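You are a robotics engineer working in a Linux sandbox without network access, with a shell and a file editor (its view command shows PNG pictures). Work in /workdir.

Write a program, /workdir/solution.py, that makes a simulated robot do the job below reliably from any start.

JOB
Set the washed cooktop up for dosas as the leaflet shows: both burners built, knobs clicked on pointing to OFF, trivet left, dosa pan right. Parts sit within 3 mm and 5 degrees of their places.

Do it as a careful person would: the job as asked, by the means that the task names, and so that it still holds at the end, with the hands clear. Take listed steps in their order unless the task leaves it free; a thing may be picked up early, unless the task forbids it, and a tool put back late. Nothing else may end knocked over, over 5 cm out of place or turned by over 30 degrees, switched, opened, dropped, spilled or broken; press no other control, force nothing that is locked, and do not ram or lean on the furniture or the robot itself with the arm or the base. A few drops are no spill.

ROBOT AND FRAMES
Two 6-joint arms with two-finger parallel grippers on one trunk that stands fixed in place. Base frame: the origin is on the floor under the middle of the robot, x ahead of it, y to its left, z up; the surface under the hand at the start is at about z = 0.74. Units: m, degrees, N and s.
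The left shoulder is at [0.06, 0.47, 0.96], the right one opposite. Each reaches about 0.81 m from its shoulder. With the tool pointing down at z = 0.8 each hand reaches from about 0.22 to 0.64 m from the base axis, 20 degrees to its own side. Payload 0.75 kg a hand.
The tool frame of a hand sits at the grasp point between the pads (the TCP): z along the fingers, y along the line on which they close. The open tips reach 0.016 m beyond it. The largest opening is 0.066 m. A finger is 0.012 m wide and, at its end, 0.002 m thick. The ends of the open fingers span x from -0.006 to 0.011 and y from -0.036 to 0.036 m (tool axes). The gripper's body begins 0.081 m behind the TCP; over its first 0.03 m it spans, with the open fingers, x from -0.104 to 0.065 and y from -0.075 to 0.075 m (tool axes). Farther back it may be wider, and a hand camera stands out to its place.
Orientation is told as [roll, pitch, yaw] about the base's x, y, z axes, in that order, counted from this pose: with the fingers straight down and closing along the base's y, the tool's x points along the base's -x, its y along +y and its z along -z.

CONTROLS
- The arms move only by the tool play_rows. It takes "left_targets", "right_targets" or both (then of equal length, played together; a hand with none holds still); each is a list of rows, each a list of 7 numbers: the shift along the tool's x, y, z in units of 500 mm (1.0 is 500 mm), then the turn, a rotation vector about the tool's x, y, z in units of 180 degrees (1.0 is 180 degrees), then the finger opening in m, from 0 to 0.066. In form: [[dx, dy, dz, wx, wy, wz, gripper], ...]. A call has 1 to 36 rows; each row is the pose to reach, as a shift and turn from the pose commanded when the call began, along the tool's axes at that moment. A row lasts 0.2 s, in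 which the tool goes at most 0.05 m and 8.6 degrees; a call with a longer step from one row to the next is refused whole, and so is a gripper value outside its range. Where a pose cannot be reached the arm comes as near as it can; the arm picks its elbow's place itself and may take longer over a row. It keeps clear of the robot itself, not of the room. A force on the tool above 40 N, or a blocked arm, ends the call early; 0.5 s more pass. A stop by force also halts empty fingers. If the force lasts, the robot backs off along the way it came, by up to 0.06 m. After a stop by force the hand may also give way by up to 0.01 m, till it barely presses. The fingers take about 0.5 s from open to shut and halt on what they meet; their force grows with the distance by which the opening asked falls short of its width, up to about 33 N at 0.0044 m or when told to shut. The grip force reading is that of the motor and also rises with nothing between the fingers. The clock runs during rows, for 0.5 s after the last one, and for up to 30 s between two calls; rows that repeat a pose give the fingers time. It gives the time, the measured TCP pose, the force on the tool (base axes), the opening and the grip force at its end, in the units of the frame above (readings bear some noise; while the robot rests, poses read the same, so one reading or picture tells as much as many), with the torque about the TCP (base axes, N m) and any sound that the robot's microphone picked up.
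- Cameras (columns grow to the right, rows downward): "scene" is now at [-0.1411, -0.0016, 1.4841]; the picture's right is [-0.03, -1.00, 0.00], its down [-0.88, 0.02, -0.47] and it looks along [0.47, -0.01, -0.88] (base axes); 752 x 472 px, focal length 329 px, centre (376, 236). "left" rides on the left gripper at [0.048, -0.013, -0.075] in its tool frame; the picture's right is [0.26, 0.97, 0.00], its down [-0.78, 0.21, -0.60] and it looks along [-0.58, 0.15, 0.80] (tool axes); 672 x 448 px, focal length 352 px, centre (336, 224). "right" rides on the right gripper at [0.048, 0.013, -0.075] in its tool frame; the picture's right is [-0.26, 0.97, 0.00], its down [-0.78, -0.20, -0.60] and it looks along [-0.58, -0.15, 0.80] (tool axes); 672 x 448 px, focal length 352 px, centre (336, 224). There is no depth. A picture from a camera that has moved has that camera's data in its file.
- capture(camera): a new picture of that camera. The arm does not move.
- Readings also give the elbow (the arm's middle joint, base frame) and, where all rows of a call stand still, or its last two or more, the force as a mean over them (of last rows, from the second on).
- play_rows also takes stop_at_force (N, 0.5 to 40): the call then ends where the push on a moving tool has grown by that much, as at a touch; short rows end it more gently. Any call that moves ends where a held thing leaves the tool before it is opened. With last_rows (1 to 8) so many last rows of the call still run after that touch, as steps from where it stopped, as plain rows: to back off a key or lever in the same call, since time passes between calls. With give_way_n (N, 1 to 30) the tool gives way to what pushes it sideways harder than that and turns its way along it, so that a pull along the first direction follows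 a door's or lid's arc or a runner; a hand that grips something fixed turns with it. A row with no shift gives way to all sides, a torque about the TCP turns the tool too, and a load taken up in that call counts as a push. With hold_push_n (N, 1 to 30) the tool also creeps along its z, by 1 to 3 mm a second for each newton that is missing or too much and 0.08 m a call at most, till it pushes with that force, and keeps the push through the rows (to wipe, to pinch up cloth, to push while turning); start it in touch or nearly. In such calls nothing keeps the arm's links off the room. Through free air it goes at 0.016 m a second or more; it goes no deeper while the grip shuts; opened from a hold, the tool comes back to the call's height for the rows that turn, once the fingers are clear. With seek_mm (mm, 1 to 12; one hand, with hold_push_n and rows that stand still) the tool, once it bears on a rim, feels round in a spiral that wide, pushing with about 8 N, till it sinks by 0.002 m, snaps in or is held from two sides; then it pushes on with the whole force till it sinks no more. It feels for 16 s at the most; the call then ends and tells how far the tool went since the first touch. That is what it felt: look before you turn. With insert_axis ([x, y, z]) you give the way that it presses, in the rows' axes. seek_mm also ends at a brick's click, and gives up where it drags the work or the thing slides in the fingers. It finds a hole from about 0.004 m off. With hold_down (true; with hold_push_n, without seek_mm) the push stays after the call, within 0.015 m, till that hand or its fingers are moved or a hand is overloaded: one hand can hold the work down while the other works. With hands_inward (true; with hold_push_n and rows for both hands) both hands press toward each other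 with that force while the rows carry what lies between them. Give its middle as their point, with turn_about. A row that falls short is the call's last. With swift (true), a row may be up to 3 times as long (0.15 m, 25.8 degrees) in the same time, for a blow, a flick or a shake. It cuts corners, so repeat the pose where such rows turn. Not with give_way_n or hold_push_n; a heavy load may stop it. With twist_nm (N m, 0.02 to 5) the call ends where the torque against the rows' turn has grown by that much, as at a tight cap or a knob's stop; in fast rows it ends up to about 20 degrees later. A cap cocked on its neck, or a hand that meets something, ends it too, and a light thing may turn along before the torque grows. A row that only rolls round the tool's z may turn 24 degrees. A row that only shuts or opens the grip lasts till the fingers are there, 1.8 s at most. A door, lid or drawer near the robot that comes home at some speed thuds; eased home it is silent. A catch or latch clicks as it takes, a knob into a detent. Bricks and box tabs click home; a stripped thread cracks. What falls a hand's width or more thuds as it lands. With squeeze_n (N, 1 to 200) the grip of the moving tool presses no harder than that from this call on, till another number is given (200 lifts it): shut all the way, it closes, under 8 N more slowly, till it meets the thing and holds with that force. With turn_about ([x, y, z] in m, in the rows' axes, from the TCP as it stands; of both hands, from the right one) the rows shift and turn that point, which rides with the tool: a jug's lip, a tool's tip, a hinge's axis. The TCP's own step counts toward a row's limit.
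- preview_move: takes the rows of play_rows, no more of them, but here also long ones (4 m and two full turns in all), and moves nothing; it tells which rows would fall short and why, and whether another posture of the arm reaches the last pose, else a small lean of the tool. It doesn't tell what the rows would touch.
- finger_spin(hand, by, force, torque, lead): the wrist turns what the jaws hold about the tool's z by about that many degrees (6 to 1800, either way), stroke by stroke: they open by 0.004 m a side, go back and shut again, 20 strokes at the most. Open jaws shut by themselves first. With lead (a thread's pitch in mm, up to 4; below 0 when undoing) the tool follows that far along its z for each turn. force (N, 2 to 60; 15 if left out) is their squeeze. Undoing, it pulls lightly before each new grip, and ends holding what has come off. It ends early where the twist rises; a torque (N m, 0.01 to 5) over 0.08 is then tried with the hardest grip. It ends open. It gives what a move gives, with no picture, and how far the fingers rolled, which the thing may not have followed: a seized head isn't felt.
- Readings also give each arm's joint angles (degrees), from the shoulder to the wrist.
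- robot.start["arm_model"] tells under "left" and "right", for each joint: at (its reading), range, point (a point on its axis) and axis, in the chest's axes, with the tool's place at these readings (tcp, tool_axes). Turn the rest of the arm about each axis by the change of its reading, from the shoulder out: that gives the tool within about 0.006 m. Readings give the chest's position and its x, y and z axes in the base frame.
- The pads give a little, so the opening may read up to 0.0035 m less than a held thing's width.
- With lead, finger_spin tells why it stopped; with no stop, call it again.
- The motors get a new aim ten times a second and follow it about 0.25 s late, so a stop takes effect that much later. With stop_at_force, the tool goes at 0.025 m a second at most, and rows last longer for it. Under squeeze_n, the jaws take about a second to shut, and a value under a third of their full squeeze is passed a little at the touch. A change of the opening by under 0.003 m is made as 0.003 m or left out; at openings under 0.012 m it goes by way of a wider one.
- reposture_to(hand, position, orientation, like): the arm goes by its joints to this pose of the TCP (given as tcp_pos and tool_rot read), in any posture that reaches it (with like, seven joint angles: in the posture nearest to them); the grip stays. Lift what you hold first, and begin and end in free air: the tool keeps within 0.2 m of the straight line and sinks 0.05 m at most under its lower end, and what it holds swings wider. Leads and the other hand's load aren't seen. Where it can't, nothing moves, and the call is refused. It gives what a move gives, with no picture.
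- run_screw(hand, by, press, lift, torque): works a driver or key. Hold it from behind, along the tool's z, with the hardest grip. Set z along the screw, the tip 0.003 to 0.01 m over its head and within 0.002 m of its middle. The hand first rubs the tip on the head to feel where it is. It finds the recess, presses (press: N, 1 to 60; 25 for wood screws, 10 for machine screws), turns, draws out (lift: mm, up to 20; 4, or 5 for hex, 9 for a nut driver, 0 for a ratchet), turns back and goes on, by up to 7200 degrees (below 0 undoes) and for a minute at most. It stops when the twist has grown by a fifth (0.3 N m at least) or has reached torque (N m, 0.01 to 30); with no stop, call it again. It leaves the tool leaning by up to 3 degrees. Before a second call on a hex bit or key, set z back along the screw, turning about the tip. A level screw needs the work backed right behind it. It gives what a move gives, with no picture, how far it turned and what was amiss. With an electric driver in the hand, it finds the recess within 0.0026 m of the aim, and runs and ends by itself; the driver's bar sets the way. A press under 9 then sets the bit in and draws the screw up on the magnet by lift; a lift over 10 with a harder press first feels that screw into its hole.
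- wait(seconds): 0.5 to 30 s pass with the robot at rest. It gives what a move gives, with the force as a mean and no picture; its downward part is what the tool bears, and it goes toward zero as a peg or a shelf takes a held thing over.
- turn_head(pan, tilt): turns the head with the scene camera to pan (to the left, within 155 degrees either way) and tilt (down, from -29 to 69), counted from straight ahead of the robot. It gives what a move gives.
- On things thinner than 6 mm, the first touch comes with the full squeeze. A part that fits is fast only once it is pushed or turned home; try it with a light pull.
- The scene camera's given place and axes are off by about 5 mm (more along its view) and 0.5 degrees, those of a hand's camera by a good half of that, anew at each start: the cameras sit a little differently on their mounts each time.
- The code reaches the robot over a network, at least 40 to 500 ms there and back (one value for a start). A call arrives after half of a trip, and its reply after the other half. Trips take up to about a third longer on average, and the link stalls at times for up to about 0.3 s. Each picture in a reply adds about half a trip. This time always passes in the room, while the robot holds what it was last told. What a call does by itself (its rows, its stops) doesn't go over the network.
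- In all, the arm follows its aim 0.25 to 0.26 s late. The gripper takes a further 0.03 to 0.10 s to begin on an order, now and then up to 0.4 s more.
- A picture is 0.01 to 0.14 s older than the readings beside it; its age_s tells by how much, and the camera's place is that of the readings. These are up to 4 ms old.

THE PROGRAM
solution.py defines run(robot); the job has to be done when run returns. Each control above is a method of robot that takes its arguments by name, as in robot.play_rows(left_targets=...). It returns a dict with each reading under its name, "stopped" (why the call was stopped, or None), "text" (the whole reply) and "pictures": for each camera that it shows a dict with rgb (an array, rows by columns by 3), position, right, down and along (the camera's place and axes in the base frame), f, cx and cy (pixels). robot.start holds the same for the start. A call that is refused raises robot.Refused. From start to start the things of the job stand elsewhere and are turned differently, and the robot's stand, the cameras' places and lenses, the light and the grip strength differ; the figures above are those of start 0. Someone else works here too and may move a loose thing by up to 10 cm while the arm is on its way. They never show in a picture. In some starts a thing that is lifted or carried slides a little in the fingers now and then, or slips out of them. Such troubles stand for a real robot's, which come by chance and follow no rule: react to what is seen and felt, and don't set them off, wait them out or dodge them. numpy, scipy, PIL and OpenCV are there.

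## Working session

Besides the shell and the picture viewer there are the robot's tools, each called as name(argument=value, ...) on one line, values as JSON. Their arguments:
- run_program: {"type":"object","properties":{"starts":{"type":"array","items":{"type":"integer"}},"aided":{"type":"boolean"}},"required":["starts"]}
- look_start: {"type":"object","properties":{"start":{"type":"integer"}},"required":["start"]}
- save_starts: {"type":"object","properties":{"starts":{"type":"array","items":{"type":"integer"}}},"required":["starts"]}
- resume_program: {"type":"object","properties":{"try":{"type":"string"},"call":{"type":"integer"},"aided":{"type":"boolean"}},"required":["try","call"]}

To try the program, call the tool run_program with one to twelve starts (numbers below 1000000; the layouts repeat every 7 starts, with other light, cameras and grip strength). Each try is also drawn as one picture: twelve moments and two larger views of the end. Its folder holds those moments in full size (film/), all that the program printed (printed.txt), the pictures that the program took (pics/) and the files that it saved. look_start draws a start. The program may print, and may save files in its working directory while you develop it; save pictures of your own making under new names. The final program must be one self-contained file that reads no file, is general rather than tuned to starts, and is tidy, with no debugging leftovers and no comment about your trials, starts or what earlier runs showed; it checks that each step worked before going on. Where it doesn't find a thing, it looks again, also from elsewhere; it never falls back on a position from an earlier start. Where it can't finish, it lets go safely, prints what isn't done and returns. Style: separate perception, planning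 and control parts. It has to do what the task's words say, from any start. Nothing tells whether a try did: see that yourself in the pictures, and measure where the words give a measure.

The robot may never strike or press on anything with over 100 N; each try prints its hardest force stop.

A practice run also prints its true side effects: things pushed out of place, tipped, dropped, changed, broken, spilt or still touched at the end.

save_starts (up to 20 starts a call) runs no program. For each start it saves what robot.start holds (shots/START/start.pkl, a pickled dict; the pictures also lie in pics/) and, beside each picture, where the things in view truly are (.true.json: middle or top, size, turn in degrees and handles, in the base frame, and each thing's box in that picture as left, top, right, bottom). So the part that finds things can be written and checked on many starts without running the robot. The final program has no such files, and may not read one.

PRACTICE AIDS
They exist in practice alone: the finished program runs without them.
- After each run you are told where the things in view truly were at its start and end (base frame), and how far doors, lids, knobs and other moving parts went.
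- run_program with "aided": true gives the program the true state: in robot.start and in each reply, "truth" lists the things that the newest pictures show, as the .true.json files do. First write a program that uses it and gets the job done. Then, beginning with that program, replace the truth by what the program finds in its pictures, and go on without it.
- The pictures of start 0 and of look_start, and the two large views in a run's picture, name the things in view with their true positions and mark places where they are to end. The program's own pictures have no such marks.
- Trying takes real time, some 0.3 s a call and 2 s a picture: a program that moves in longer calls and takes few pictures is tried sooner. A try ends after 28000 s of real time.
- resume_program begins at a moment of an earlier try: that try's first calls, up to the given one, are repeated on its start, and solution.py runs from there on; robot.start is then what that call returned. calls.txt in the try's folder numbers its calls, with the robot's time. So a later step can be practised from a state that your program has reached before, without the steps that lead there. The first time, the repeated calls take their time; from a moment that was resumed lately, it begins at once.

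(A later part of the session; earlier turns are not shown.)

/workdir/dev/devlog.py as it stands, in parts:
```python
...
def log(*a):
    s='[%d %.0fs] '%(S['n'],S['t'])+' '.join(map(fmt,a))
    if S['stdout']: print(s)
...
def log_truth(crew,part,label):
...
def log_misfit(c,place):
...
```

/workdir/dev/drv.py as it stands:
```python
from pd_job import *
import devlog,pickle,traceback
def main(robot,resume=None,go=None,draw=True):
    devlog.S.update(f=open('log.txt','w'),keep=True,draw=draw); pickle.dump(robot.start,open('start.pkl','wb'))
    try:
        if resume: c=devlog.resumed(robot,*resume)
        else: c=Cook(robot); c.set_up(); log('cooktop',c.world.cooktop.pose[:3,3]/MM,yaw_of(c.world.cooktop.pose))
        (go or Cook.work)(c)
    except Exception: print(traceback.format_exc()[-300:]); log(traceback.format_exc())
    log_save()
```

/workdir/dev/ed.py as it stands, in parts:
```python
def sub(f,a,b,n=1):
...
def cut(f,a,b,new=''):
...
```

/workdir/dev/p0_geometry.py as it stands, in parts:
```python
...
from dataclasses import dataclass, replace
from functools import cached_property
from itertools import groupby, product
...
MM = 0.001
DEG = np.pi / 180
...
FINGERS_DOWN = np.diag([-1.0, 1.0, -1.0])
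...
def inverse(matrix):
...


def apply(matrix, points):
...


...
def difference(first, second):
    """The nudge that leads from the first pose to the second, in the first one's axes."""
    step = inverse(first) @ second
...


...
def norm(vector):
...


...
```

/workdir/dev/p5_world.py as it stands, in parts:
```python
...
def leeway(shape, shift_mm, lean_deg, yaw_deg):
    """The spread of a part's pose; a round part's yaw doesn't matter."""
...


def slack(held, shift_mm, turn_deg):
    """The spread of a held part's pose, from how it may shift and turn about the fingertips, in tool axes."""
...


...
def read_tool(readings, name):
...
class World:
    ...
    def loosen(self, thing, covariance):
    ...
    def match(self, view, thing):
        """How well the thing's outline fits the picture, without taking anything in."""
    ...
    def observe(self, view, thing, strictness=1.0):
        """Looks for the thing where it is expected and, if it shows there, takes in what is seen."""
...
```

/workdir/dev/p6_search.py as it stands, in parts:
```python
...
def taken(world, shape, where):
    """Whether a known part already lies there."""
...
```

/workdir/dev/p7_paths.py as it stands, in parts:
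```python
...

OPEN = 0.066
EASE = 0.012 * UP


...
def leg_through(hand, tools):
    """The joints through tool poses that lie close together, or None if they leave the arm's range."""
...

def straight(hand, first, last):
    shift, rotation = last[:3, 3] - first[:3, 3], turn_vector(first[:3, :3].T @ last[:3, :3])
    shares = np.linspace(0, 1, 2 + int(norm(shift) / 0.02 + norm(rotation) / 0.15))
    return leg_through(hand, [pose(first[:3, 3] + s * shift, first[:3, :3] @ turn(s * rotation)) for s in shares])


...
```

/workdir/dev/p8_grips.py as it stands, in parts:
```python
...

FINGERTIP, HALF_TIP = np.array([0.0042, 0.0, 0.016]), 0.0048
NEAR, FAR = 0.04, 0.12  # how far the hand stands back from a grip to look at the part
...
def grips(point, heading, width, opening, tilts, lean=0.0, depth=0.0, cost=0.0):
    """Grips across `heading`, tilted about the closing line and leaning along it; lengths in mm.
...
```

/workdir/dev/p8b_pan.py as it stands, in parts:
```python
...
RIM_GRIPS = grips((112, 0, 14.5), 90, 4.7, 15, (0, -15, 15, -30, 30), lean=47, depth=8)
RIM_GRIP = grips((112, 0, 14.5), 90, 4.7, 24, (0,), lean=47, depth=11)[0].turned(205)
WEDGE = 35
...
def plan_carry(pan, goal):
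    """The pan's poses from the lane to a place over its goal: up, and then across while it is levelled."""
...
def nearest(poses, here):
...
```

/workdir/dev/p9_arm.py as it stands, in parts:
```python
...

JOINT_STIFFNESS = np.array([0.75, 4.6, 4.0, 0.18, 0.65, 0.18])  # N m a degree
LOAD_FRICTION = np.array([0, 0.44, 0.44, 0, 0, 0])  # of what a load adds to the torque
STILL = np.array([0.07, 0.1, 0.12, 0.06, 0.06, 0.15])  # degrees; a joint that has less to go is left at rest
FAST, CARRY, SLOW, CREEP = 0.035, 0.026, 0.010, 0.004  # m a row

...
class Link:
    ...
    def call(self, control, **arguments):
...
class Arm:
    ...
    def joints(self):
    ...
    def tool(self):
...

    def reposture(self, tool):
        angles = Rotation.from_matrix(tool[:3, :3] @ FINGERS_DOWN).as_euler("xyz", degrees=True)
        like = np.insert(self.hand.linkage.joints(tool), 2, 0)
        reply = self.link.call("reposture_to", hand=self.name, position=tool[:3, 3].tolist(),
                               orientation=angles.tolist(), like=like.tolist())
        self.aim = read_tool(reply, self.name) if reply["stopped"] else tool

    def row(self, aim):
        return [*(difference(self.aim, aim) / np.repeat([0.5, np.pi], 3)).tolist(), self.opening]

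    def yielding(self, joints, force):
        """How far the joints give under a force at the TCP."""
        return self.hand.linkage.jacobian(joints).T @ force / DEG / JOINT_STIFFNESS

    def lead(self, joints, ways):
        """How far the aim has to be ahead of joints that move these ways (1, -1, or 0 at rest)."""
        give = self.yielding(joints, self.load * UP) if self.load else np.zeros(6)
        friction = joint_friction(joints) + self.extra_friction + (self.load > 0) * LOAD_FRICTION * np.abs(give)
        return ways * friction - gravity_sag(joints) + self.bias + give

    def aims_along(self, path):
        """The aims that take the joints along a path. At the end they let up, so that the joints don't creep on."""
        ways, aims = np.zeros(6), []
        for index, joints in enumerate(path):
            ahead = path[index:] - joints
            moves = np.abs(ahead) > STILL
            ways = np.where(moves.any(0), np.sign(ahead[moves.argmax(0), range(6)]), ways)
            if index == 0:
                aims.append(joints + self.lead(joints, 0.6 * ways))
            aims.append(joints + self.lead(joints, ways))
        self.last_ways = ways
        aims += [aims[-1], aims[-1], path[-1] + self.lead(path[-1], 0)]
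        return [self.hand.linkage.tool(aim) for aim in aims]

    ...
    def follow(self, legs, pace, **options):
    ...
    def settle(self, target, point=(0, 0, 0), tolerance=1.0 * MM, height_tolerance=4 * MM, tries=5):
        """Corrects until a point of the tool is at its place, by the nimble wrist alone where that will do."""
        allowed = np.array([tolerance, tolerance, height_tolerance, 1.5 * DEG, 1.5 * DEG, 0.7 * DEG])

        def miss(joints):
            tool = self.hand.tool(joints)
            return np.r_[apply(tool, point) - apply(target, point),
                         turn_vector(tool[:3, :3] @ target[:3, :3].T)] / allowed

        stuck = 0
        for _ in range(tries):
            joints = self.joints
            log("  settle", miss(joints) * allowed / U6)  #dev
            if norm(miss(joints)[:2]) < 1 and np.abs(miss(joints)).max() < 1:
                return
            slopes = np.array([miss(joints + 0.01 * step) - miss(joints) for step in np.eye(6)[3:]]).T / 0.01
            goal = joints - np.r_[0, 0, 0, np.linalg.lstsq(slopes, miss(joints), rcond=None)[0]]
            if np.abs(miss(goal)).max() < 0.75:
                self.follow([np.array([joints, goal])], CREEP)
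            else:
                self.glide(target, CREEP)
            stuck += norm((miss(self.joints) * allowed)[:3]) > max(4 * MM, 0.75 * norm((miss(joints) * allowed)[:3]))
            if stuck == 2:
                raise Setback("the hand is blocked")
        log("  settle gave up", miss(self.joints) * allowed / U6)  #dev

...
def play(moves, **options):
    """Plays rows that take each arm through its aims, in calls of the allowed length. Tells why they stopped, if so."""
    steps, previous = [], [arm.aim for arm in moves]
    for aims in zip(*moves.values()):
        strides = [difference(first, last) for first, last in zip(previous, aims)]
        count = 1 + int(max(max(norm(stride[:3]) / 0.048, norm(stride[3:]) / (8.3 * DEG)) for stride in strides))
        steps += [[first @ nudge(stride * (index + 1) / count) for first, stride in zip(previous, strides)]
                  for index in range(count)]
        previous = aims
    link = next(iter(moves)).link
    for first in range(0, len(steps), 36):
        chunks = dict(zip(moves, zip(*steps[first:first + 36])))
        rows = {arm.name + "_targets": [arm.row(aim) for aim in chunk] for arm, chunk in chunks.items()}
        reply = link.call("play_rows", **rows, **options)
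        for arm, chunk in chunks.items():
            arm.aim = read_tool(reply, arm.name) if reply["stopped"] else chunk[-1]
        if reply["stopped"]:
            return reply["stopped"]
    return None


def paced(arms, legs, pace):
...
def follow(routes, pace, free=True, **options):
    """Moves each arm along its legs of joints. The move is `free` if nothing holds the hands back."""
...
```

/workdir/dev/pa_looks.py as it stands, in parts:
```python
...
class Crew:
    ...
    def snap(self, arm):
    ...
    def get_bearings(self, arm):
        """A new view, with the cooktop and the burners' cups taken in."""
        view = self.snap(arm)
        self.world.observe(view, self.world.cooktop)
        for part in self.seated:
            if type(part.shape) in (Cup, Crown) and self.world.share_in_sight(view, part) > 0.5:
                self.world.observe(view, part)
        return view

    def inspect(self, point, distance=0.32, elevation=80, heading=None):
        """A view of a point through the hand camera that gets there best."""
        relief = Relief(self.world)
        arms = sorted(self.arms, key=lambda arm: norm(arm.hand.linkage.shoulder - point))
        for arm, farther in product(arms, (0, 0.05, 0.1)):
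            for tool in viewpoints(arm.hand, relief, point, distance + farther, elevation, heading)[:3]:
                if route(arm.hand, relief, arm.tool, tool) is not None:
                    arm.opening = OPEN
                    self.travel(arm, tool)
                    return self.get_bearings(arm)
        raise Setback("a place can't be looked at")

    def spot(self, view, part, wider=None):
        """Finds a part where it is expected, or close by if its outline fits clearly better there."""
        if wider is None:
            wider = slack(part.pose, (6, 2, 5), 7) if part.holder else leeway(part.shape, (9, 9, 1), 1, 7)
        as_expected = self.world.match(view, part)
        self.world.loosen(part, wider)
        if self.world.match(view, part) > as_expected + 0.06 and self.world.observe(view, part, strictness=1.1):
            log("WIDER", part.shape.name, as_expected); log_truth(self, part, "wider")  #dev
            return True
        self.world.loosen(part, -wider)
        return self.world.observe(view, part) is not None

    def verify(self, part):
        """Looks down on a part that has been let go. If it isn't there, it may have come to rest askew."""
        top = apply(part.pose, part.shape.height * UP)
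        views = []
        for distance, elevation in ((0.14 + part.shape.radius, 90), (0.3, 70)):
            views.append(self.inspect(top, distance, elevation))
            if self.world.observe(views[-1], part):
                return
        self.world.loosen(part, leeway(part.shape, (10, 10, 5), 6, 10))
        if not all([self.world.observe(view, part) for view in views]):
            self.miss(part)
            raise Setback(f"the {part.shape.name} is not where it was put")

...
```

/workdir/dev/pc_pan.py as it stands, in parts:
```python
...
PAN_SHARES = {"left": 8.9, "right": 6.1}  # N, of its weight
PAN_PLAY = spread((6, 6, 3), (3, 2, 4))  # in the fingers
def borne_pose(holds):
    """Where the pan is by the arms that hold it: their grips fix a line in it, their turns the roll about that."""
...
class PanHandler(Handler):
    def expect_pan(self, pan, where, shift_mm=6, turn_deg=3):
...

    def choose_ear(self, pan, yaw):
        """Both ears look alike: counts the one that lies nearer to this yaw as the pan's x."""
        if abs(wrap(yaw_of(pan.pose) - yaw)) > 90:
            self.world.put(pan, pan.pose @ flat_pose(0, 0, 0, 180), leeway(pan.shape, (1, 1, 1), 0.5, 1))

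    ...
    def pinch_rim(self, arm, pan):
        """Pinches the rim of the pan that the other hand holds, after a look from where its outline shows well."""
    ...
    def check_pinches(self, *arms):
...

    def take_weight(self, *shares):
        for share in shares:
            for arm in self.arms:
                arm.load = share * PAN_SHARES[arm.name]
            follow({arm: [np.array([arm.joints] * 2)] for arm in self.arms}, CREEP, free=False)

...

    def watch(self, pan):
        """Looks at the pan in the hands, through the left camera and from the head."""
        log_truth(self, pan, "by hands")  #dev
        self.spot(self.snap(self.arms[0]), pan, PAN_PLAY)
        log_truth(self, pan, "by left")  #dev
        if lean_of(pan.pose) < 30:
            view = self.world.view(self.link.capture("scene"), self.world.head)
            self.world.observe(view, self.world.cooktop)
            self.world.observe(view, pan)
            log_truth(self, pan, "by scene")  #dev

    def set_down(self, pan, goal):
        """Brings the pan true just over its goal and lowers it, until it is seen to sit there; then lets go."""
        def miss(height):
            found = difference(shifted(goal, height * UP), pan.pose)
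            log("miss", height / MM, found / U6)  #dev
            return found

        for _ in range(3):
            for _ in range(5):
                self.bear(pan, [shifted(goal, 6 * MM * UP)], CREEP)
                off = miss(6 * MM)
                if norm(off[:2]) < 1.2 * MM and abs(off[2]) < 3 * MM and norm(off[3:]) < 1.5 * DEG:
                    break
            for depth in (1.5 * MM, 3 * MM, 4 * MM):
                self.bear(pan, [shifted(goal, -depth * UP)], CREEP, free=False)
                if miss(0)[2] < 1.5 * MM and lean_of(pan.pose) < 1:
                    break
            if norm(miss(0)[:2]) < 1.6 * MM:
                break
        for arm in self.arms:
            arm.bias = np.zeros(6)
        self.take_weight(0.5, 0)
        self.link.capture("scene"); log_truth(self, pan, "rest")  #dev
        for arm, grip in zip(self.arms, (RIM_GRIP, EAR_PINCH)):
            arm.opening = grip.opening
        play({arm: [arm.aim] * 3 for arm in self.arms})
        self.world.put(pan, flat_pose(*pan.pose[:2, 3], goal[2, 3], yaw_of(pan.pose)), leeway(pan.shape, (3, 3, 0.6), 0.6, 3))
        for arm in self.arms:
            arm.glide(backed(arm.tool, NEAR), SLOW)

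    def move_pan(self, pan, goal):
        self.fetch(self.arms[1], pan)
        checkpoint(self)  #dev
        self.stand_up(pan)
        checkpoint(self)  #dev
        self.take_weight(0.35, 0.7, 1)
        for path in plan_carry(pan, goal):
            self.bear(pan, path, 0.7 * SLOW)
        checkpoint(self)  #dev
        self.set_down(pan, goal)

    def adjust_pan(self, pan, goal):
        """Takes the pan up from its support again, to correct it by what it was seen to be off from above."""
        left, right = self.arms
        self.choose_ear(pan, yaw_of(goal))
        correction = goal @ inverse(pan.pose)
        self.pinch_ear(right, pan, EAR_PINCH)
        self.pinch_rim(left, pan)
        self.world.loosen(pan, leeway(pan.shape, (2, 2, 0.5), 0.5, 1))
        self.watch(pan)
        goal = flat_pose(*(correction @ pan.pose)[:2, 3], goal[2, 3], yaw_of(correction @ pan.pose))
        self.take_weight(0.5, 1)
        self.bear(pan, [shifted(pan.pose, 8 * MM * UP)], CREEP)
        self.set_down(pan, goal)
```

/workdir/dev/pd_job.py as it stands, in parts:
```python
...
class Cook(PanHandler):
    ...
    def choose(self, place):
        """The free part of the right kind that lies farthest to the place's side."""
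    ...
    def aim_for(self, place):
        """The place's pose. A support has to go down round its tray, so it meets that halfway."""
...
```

```bash
cd /workdir/dev; python3 - <<'E'
from ed import *
sub('p9_arm.py','[0.75, 4.6, 4.0, 0.18, 0.65, 0.18]','[0.75, 4.6, 4.0, 0.6, 1.1, 0.18]')
cut('p9_arm.py','    def reposture(self, tool):','    def row(self, aim):','''    def reposture(self, tool):
        angles = Rotation.from_matrix(tool[:3, :3] @ FINGERS_DOWN).as_euler("xyz", degrees=True)
        like = np.insert(self.hand.linkage.joints(tool), 2, 0)
        try:
            reply = self.link.call("reposture_to", hand=self.name, position=tool[:3, 3].tolist(),
                                   orientation=angles.tolist(), like=like.tolist())
            self.aim = read_tool(reply, self.name) if reply["stopped"] else tool
        except self.link.robot.Refused:
            log("REFUSED reposture")  #dev
            self.aim = read_tool(self.link.readings, self.name)

    def halt(self):
        """After a stop the robot aims at a pose that it doesn't tell; this makes it aim where the arm is."""
        self.load = max(self.load, 0.0)
        self.reposture(self.hand.linkage.tool(self.joints + self.lead(self.joints, np.zeros(6))))

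''')
sub('p9_arm.py','''        """How far the aim has to be ahead of joints that move these ways (1, -1, or 0 at rest)."""
''','''        """How far the aim has to be ahead of joints that move these ways (1, -1, or 0 at rest). In a stretched arm
        the shoulder's friction would read as a large force, unless the resting elbow leans the same way."""
        if joints[2] < STRETCHED and self.load > 3 and ways[2] == 0:
            ways = ways + [0, 0, 0.5 * ways[1], 0, 0, 0]
''')
sub('p9_arm.py','self.lead(path[-1], 0)]','self.lead(path[-1], 0 * ways)]')
sub('p9_arm.py','''FAST, CARRY''','''STRETCHED = 68  # degrees at the elbow
FAST, CARRY''')
sub('p9_arm.py','''            slopes = np.array([miss(joints + 0.01 * step) - miss(joints) for step in np.eye(6)[3:]]).T / 0.01
            goal = joints - np.r_[0, 0, 0, np.linalg.lstsq(slopes, miss(joints), rcond=None)[0]]
''','''            goal = improved(joints, miss, [3, 4, 5])
''')
sub('p9_arm.py','''        for arm, chunk in chunks.items():
            arm.aim = read_tool(reply, arm.name) if reply["stopped"] else chunk[-1]
        if reply["stopped"]:
            return reply["stopped"]
''','''        for arm, chunk in chunks.items():
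            arm.aim = chunk[-1]
            if reply["stopped"] or "hold_push_n" in options:
                arm.halt()
        if reply["stopped"]:
            return reply["stopped"]
''')
sub('p7_paths.py','''def straight(hand, first, last):''','''def improved(joints, miss, free):
    """The joints after a step of the free ones that makes `miss(joints)` least."""
    steps = np.eye(6)[free]
    slopes = np.array([miss(joints + 0.01 * step) - miss(joints) for step in steps]).T / 0.01
    return joints - np.linalg.lstsq(slopes, miss(joints), rcond=None)[0] @ steps


def with_elbow_at_rest(hand, leg):
    """A leg that takes the fingertips the same way; the hand turns a little instead of the elbow."""
    def miss(joints):
        here = hand.tool(joints)
        return np.r_[apply(here, FINGERTIP) - apply(wanted, FINGERTIP), 0.02 * difference(wanted, here)[3:]]

    steps = [leg[0]]
    for wanted in map(hand.tool, leg[1:]):
        steps.append(reduce(lambda joints, _: improved(joints, miss, [0, 1, 3, 4, 5]), range(3), steps[-1]))
    return np.array(steps)


def straight(hand, first, last):''')
sub('p7_paths.py','''OPEN = 0.066
''','''OPEN = 0.066
FINGERTIP = np.array([0.0042, 0.0, 0.016])
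''')
sub('p8_grips.py','FINGERTIP, HALF_TIP = np.array([0.0042, 0.0, 0.016]), 0.0048','HALF_TIP = 0.0048')
sub('p8b_pan.py','grips((112, 0, 14.5), 90, 4.7, 24, (0,), lean=47, depth=11)','grips((112, 0, 14.5), 90, 5.3, 24, (-3,), lean=56, depth=11)')
cut('pc_pan.py','    def take_weight(self, *shares):','    def watch(self, pan):','''    def holds_on(self, pan):
        return {arm: inverse(pan.pose) @ arm.tool for arm in self.arms}

    def take_weight(self, pan, *shares):
        holds = self.holds_on(pan)
        for share in shares:
            for arm in self.arms:
                arm.load = share * PAN_SHARES[arm.name]
            follow({arm: [np.array([arm.joints] * 2)] for arm in self.arms}, CREEP, free=False)
        self.expect_pan(pan, borne_pose(holds), 1, 0.7)
        log_truth(self, pan, "weight")  #dev

    def bearing_leg(self, arm, tools):
        """A stretched arm under load reads a large force when its elbow works against its shoulder."""
        leg = leg_through(arm.hand, [arm.tool, *tools])
        if leg is not None and leg[0, 2] < STRETCHED and np.ptp(leg[:, 2]) < 7:
            return with_elbow_at_rest(arm.hand, leg)
        return leg

    def bear(self, pan, path, pace, free=True):
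        """Moves the pan through these poses with both hands; after a stop it goes on from where it is."""
        holds = self.holds_on(pan)
        for tries_left in range(4, -1, -1):
            try:
                follow({arm: [self.bearing_leg(arm, [step @ hold for step in path])] for arm, hold in holds.items()},
                       pace, free=free)
                break
            except Setback:
                self.check_pinches(*self.arms)
                path = path[nearest(path, borne_pose(holds)):]
                if not tries_left:
                    raise
        for arm, hold in holds.items(): log("  borne", arm.name, arm.gap / MM, (apply(arm.tool, FINGERTIP) - apply(path[-1] @ hold, FINGERTIP)) / MM, difference(path[-1] @ hold, arm.tool)[3:] / DEG, self.link.readings[arm.name + "_contact_force"], arm.joints.round(), arm.bias)  #dev
        self.check_pinches(*self.arms)
        turned = norm(difference(pan.pose, path[-1])[3:]) / DEG
        self.expect_pan(pan, borne_pose(holds), 1 + turned / 40, (1.5 + turned / 25, 0.7, 0.7))
        self.watch(pan)

''')
sub('pc_pan.py','self.take_weight(0.5, 0)','self.take_weight(pan, 0.5, 0)')
sub('pc_pan.py','self.take_weight(0.35, 0.7, 1)','self.take_weight(pan, 0.35, 0.7, 1)')
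sub('pc_pan.py','self.take_weight(0.5, 1)','self.take_weight(pan, 0.5, 1)')
# spot: wide search first only where asked for
cut('pa_looks.py','    def spot(self, view, part, wider=None):','    def verify(self, part):','''    def spot(self, view, part):
        """Finds a part where it is expected, or close by."""
        if self.world.observe(view, part):
            return True
        wider = slack(part.pose, (6, 2, 5), 7) if part.holder else leeway(part.shape, (9, 9, 1), 1, 7)
        self.world.loosen(part, wider)
        if self.world.observe(view, part, strictness=1.1):
            log("WIDER", part.shape.name, 0); log_truth(self, part, "wider")  #dev
            return True
        self.world.loosen(part, -wider)
        return False

''')
sub('pc_pan.py','''    def choose_ear(self''','''    def spot_pan(self, view, pan):
        """Its outline half fits at several poses close together, so the best of those is taken."""
        as_expected = self.world.match(view, pan)
        self.world.loosen(pan, PAN_PLAY)
        if self.world.match(view, pan) < as_expected + 0.06:
            self.world.loosen(pan, -PAN_PLAY)
        return self.world.observe(view, pan)

    def choose_ear(self''')
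for a in ('self.get_bearings(arm)','self.snap(arm)','self.snap(self.arms[0])'): sub('pc_pan.py','self.spot(%s, pan, PAN_PLAY)'%a,'self.spot_pan(%s, pan)'%a)
E
grep -n "^import\|^from" p0_geometry.py; sed -i 's/^from functools import cached_property/from functools import cached_property, reduce/' p0_geometry.py; python3 -c "import drv"; cat > e7.py <<'E'
from drv import *
def go(c):
    place=c.places[-1]; pan=place.part=c.choose(place); c.move_pan(pan,c.aim_for(place))
    c.verify(pan); log_misfit(c,place)
    c.adjust_pan(pan,c.aim_for(place))
    c.verify(pan); log_misfit(c,place)
def stood(c):
    place=c.places[-1]; pan=place.part; goal=c.aim_for(place)
    c.pinch_rim(c.arms[0],pan)
    c.take_weight(pan,0.35, 0.7, 1)
    for path in plan_carry(pan, goal): c.bear(pan, path, 0.7 * SLOW)
    c.set_down(pan, goal)
    c.verify(pan); log_misfit(c,place)
    c.adjust_pan(pan,c.aim_for(place))
    c.verify(pan); log_misfit(c,place)
E
cat > ../solution.py <<'E'
import sys; sys.path.insert(0,'/workdir/dev')
from e7 import *
def run(robot): main(robot,('059_start5',445),stood)
E
```

```text
1:import copy
2:import math
3:from dataclasses import dataclass, replace
4:from functools import cached_property
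5:from itertools import groupby, product
7:import cv2
8:import numpy as np
9:from scipy.linalg import block_diag
10:from scipy.spatial.transform import Rotation
11:from devlog import log, log_fit, log_call, log_save, log_truth, log_misfit, U6, checkpoint  #dev
```

resume_program(try="059_start5", call=445, aided=true)

```text
start 5: the program ran to its end; ended at 1315 s after 102 calls; force stops 1, the hardest at 40 N; side effects: none; picture: runs/061_start5/film.png
truly, at the start (base frame, m): burner cup middle [0.348, 0.085, 0.776], turned -108.0 degrees; washed drip tray middle [0.288, 0.23, 0.747], turned -90.0 degrees; brass burner crown middle [0.341, -0.128, 0.748], turned -126.0 degrees; washed pan support middle [0.613, 0.321, 0.755], turned -93.0 degrees; burner cup middle [0.327, -0.003, 0.776], turned -108.0 degrees; washed drip tray middle [0.299, -0.509, 0.747], turned -105.0 degrees; brass burner crown middle [0.226, -0.068, 0.748], turned -88.0 degrees; washed pan support middle [0.345, 0.455, 0.755], turned -40.0 degrees; washed trivet middle [0.281, -0.291, 0.745], turned -87.0 degrees; washed dosa pan middle [0.624, -0.47, 0.753], turned -6.0 degrees; cooktop knob middle [0.219, 0.051, 0.756], turned -21.0 degrees; cooktop knob middle [0.247, -0.145, 0.756], turned 176.0 degrees
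truly, at the end (base frame, m): burner cup middle [0.585, 0.085, 0.8], turned -147.0 degrees; washed drip tray middle [0.584, 0.085, 0.83], turned -60.0 degrees; washed pan support middle [0.584, -0.186, 0.85], turned -45.0 degrees; burner cup middle [0.585, -0.185, 0.8], turned -58.0 degrees; washed drip tray middle [0.585, -0.184, 0.83], turned 63.0 degrees; brass burner crown middle [0.585, 0.085, 0.838], turned 33.0 degrees; washed pan support middle [0.585, 0.084, 0.85], turned 135.0 degrees; washed trivet middle [0.584, 0.085, 0.866], turned -90.0 degrees; washed dosa pan middle [0.584, -0.183, 0.879], turned -65.0 degrees; cooktop knob middle [0.419, 0.085, 0.853], turned -88.0 degrees; cooktop knob middle [0.419, -0.185, 0.853], turned -91.0 degrees; leaflet middle [0.849, -0.05, 0.993], turned -90.0 degrees
```

```bash
cd /workdir; wc -l dev/p*.py dev/drv.py dev/e7.py; cat solution.py; grep -E "borne|miss|TRUTH|STOP|MISFIT" runs/061_start5/log.txt | cut -c1-220 | head -50
```

```text
   118 dev/p0_geometry.py
   354 dev/p1_edges.py
    59 dev/p2_gripper.py
    62 dev/p3_kinematics.py
   189 dev/p4_shapes.py
   223 dev/p5_world.py
   103 dev/p6_search.py
   195 dev/p7_paths.py
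   195 dev/p8_grips.py
   136 dev/p8b_pan.py
   198 dev/p9_arm.py
   156 dev/pa_looks.py
   266 dev/pb_hands.py
   251 dev/pc_pan.py
   139 dev/pd_job.py
    10 dev/drv.py
    15 dev/e7.py
  2669 total
import sys; sys.path.insert(0,'/workdir/dev')
from e7 import *
def run(robot): main(robot,('059_start5',445),stood)
[447 1128s] TRUTH vantage Pan [ 299. -159.  861.] z [ 708. 1013.] yaw -86 tilt 79 | est-true [1.76 0.54 1.67] dyaw 7.92 lean 78.6
[450 1138s] TRUTH join Pan [ 299. -159.  861.] z [ 708. 1013.] yaw -86 tilt 79 | est-true [1.46 0.03 0.71] dyaw 7.89 lean 78.5
[456 1150s] TRUTH weight Pan [ 292. -160.  861.] z [ 709. 1014.] yaw -82 tilt 79 | est-true [3.47 0.42 2.45] dyaw 6.35 lean 78.1
[457 1156s]   borne left 4.8 [-4.03 -2.25  2.14] [ 0.51 -1.18 -1.08] [-2.0, 3.3, -10.5] [ 58.  23.  68.  42.  64. -69.] [ 0.09  0.06 -0.06 -0.78 -0.11 -0.01]
[457 1156s]   borne right 4.8 [ 2.9  -0.45  3.9 ] [-0.54  0.18 -0.79] [5.5, 0.8, -3.0] [ 13. -21. 128.  32.  57.  68.] [ 0.01 -0.07  0.25  0.02  0.22  0.59]
[457 1156s] TRUTH by hands Pan [ 289. -161. 1011.] z [ 873. 1150.] yaw -77 tilt 65 | est-true [3.78 0.32 3.45] dyaw 3.27 lean 62.6
[458 1156s] TRUTH by left Pan [ 289. -161. 1011.] z [ 873. 1150.] yaw -77 tilt 65 | est-true [1.77 0.6  3.55] dyaw 4.32 lean 65.2
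[460 1169s]   borne left 4.8 [ 6.03  3.18 -2.69] [-0.01  0.32 -0.84] [11.5, -15.0, -8.1] [ 56.  56.  42. -26.  36. -60.] [ 0.25 -0.04  0.03 -0.8  -0.08 -0.1 ]
[460 1169s]   borne right 4.4 [0.16 0.15 0.97] [-0.45  0.08  0.22] [5.3, -0.9, -8.7] [ -1.  39.  97. 124.  57. -59.] [ 0.02 -0.09  0.27 -0.02  0.13  0.58]
[460 1169s] TRUTH by hands Pan [ 591. -185.  905.] z [882. 928.] yaw -67 tilt 3 | est-true [-2.25 -0.19  4.46] dyaw 0.307 lean 0.857
[461 1169s] TRUTH by left Pan [ 591. -185.  905.] z [882. 928.] yaw -67 tilt 3 | est-true [-3.02 -0.76  3.67] dyaw 0.289 lean 2.46
[462 1169s] TRUTH by scene Pan [ 591. -185.  905.] z [882. 928.] yaw -67 tilt 3 | est-true [-2.48 -1.26  3.61] dyaw 0.155 lean 2.43
[463 1174s]   borne left 4.8 [ 1.34  1.44 -1.07] [-0.25  0.16 -0.02] [-4.3, 9.4, -8.7] [ 58.  58.  42. -33.  36. -53.] [ 0.26 -0.04  0.03 -0.71 -0.06 -0.19]
[463 1174s]   borne right 4.4 [-0.43  0.44  1.01] [-0.18  0.07 -0.04] [3.5, -0.1, -5.7] [ -1.  44.  95. 125.  62. -62.] [ 0.01 -0.08  0.25 -0.03  0.1   0.59]
[463 1174s] TRUTH by hands Pan [ 588. -184.  883.] z [866. 900.] yaw -66 tilt 1 | est-true [-2.52 -1.85  3.49] dyaw 0.349 lean 0.508
[464 1174s] TRUTH by left Pan [ 588. -184.  883.] z [867. 900.] yaw -66 tilt 1 | est-true [-2.22 -1.95  3.96] dyaw 0.276 lean 0.335
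[465 1174s] TRUTH by scene Pan [ 588. -184.  883.] z [867. 900.] yaw -66 tilt 1 | est-true [-1.97 -2.11  3.86] dyaw 0.211 lean 0.402
[465 1174s] miss 6 [ 0.04  1.41  0.21 -0.06 -0.42 -0.59]
[466 1176s]   borne left 4.8 [ 1.62  1.15 -0.54] [-0.6  -0.37  0.09] [8.6, -14.3, -8.5] [ 58.  58.  43. -34.  36. -52.] [ 0.31 -0.04  0.03 -0.73 -0.01 -0.13]
[466 1176s]   borne right 4.4 [-0.43 -0.18  0.06] [-0.19  0.13  0.03] [-1.1, 0.6, -5.8] [ -2.  45.  95. 124.  63. -61.] [ 0.02 -0.1   0.25 -0.02  0.03  0.6 ]
[466 1176s] TRUTH by hands Pan [ 588. -185.  882.] z [866. 898.] yaw -66 tilt 1 | est-true [-2.32 -1.31  4.4 ] dyaw 0.247 lean 0.182
[467 1176s] TRUTH by left Pan [ 587. -185.  882.] z [866. 898.] yaw -66 tilt 1 | est-true [-2.01 -1.29  3.73] dyaw 0.483 lean 0.203
[468 1176s] TRUTH by scene Pan [ 587. -185.  882.] z [866. 898.] yaw -66 tilt 1 | est-true [-1.83 -1.14  3.65] dyaw 0.375 lean 0.264
[468 1176s] miss 6 [-0.33  0.64 -1.    0.04 -0.28 -0.42]
[469 1179s]   borne left 5.1 [1.45 1.26 4.58] [-0.79 -0.09 -0.08] [-5.4, 11.7, -7.8] [ 58.  58.  43. -35.  36. -51.] [ 0.31 -0.04  0.03 -0.73 -0.01 -0.13]
[469 1179s]   borne right 4.4 [0.48 0.23 2.08] [-0.33 -0.01 -0.17] [2.7, -1.2, -6.4] [ -2.  46.  94. 124.  64. -61.] [ 0.02 -0.1   0.25 -0.02  0.03  0.6 ]
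[469 1179s] TRUTH by hands Pan [ 588. -185.  879.] z [866. 893.] yaw -66 tilt 0 | est-true [-2.09 -1.03  3.83] dyaw 0.496 lean 0.657
[470 1179s] TRUTH by left Pan [ 588. -185.  879.] z [866. 893.] yaw -66 tilt 0 | est-true [-2.26 -0.96  3.72] dyaw 0.541 lean 0.597
[471 1179s] TRUTH by scene Pan [ 588. -185.  879.] z [866. 893.] yaw -66 tilt 0 | est-true [-2.13 -1.02  3.69] dyaw 0.444 lean 0.553
[471 1179s] miss 0 [-0.33  1.34  2.04  0.12  0.51 -0.35]
[472 1182s]   borne left 5.1 [2.84 0.98 5.45] [-0.4   0.27  0.07] [-2.2, 6.7, -8.2] [ 58.  59.  43. -37.  35. -49.] [ 0.31 -0.04  0.03 -0.73 -0.01 -0.13]
[472 1182s]   borne right 4.4 [ 1.38 -0.1   3.96] [-0.4   0.04 -0.07] [6.4, -1.2, -6.4] [ -2.  47.  93. 123.  64. -61.] [ 0.02 -0.1   0.25 -0.02  0.03  0.6 ]
[472 1182s] TRUTH by hands Pan [ 589. -185.  879.] z [865. 893.] yaw -66 tilt 0 | est-true [-1.9  -1.35  3.66] dyaw 0.406 lean 0.555
[473 1182s] TRUTH by left Pan [ 589. -185.  879.] z [865. 893.] yaw -66 tilt 0 | est-true [-2.02 -1.36  3.26] dyaw 0.344 lean 0.462
[474 1182s] TRUTH by scene Pan [ 589. -185.  879.] z [865. 893.] yaw -66 tilt 0 | est-true [-1.93 -1.37  3.24] dyaw 0.263 lean 0.468
[474 1182s] miss 0 [ 0.54  2.33  1.59  0.33  0.3  -0.53]
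[475 1186s]   borne left 5.4 [2.67 1.18 6.81] [-0.3   0.58  0.18] [-6.8, 9.9, -6.4] [ 58.  59.  43. -39.  36. -47.] [ 0.31 -0.04  0.03 -0.73 -0.01 -0.13]
[475 1186s]   borne right 4.1 [1.59 0.15 3.71] [-0.51 -0.05 -0.25] [2.8, -0.2, -5.1] [ -2.  47.  93. 123.  64. -61.] [ 0.02 -0.1   0.25 -0.02  0.03  0.6 ]
[475 1186s] TRUTH by hands Pan [ 589. -185.  879.] z [865. 893.] yaw -66 tilt 0 | est-true [-1.93 -1.11  3.45] dyaw 0.491 lean 0.953
[476 1186s] TRUTH by left Pan [ 589. -185.  879.] z [865. 893.] yaw -66 tilt 0 | est-true [-1.69 -1.18  3.27] dyaw 0.623 lean 0.707
[477 1186s] TRUTH by scene Pan [ 589. -185.  879.] z [865. 893.] yaw -66 tilt 0 | est-true [-1.63 -1.26  3.22] dyaw 0.555 lean 0.682
[477 1186s] miss 0 [ 0.49  2.59  1.57  0.1   0.65 -0.24]
[477 1186s] miss 0 [ 0.49  2.59  1.57  0.1   0.65 -0.24]
[478 1189s]   borne left 5.1 [-0.3  -1.19 -2.13] [0.17 0.27 0.53] [5.2, -8.2, -10.7] [ 59.  59.  43. -40.  36. -45.] [ 0.29 -0.1   0.03 -0.45  0.07 -0.17]
[478 1189s]   borne right 4.4 [-0.34 -1.05  0.9 ] [-0.35  0.04 -0.05] [1.8, -1.7, -7.0] [ -2.  46.  93. 122.  64. -61.] [ 0.06 -0.1   0.25 -0.03 -0.05  0.62]
[478 1189s] TRUTH by hands Pan [ 586. -186.  883.] z [865. 900.] yaw -65 tilt 1 | est-true [-1.57 -1.88  2.89] dyaw -0.163 lean 0.8
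[479 1189s] TRUTH by left Pan [ 586. -186.  883.] z [865. 901.] yaw -65 tilt 1 | est-true [-1.97 -1.86  2.57] dyaw -0.103 lean 0.859
[480 1189s] TRUTH by scene Pan [ 586. -186.  883.] z [865. 901.] yaw -65 tilt 1 | est-true [-1.71 -1.5   2.54] dyaw -0.114 lean 0.948
[480 1189s] miss 6 [ 0.64 -0.61 -1.11  0.59 -0.75  0.09]
[481 1192s]   borne left 5.4 [ 1.46 -0.24  2.63] [-0.94 -0.13  0.03] [4.4, -9.2, -8.1] [ 58.  59.  44. -39.  35. -46.] [ 0.29 -0.1   0.03 -0.45  0.07 -0.17]
```

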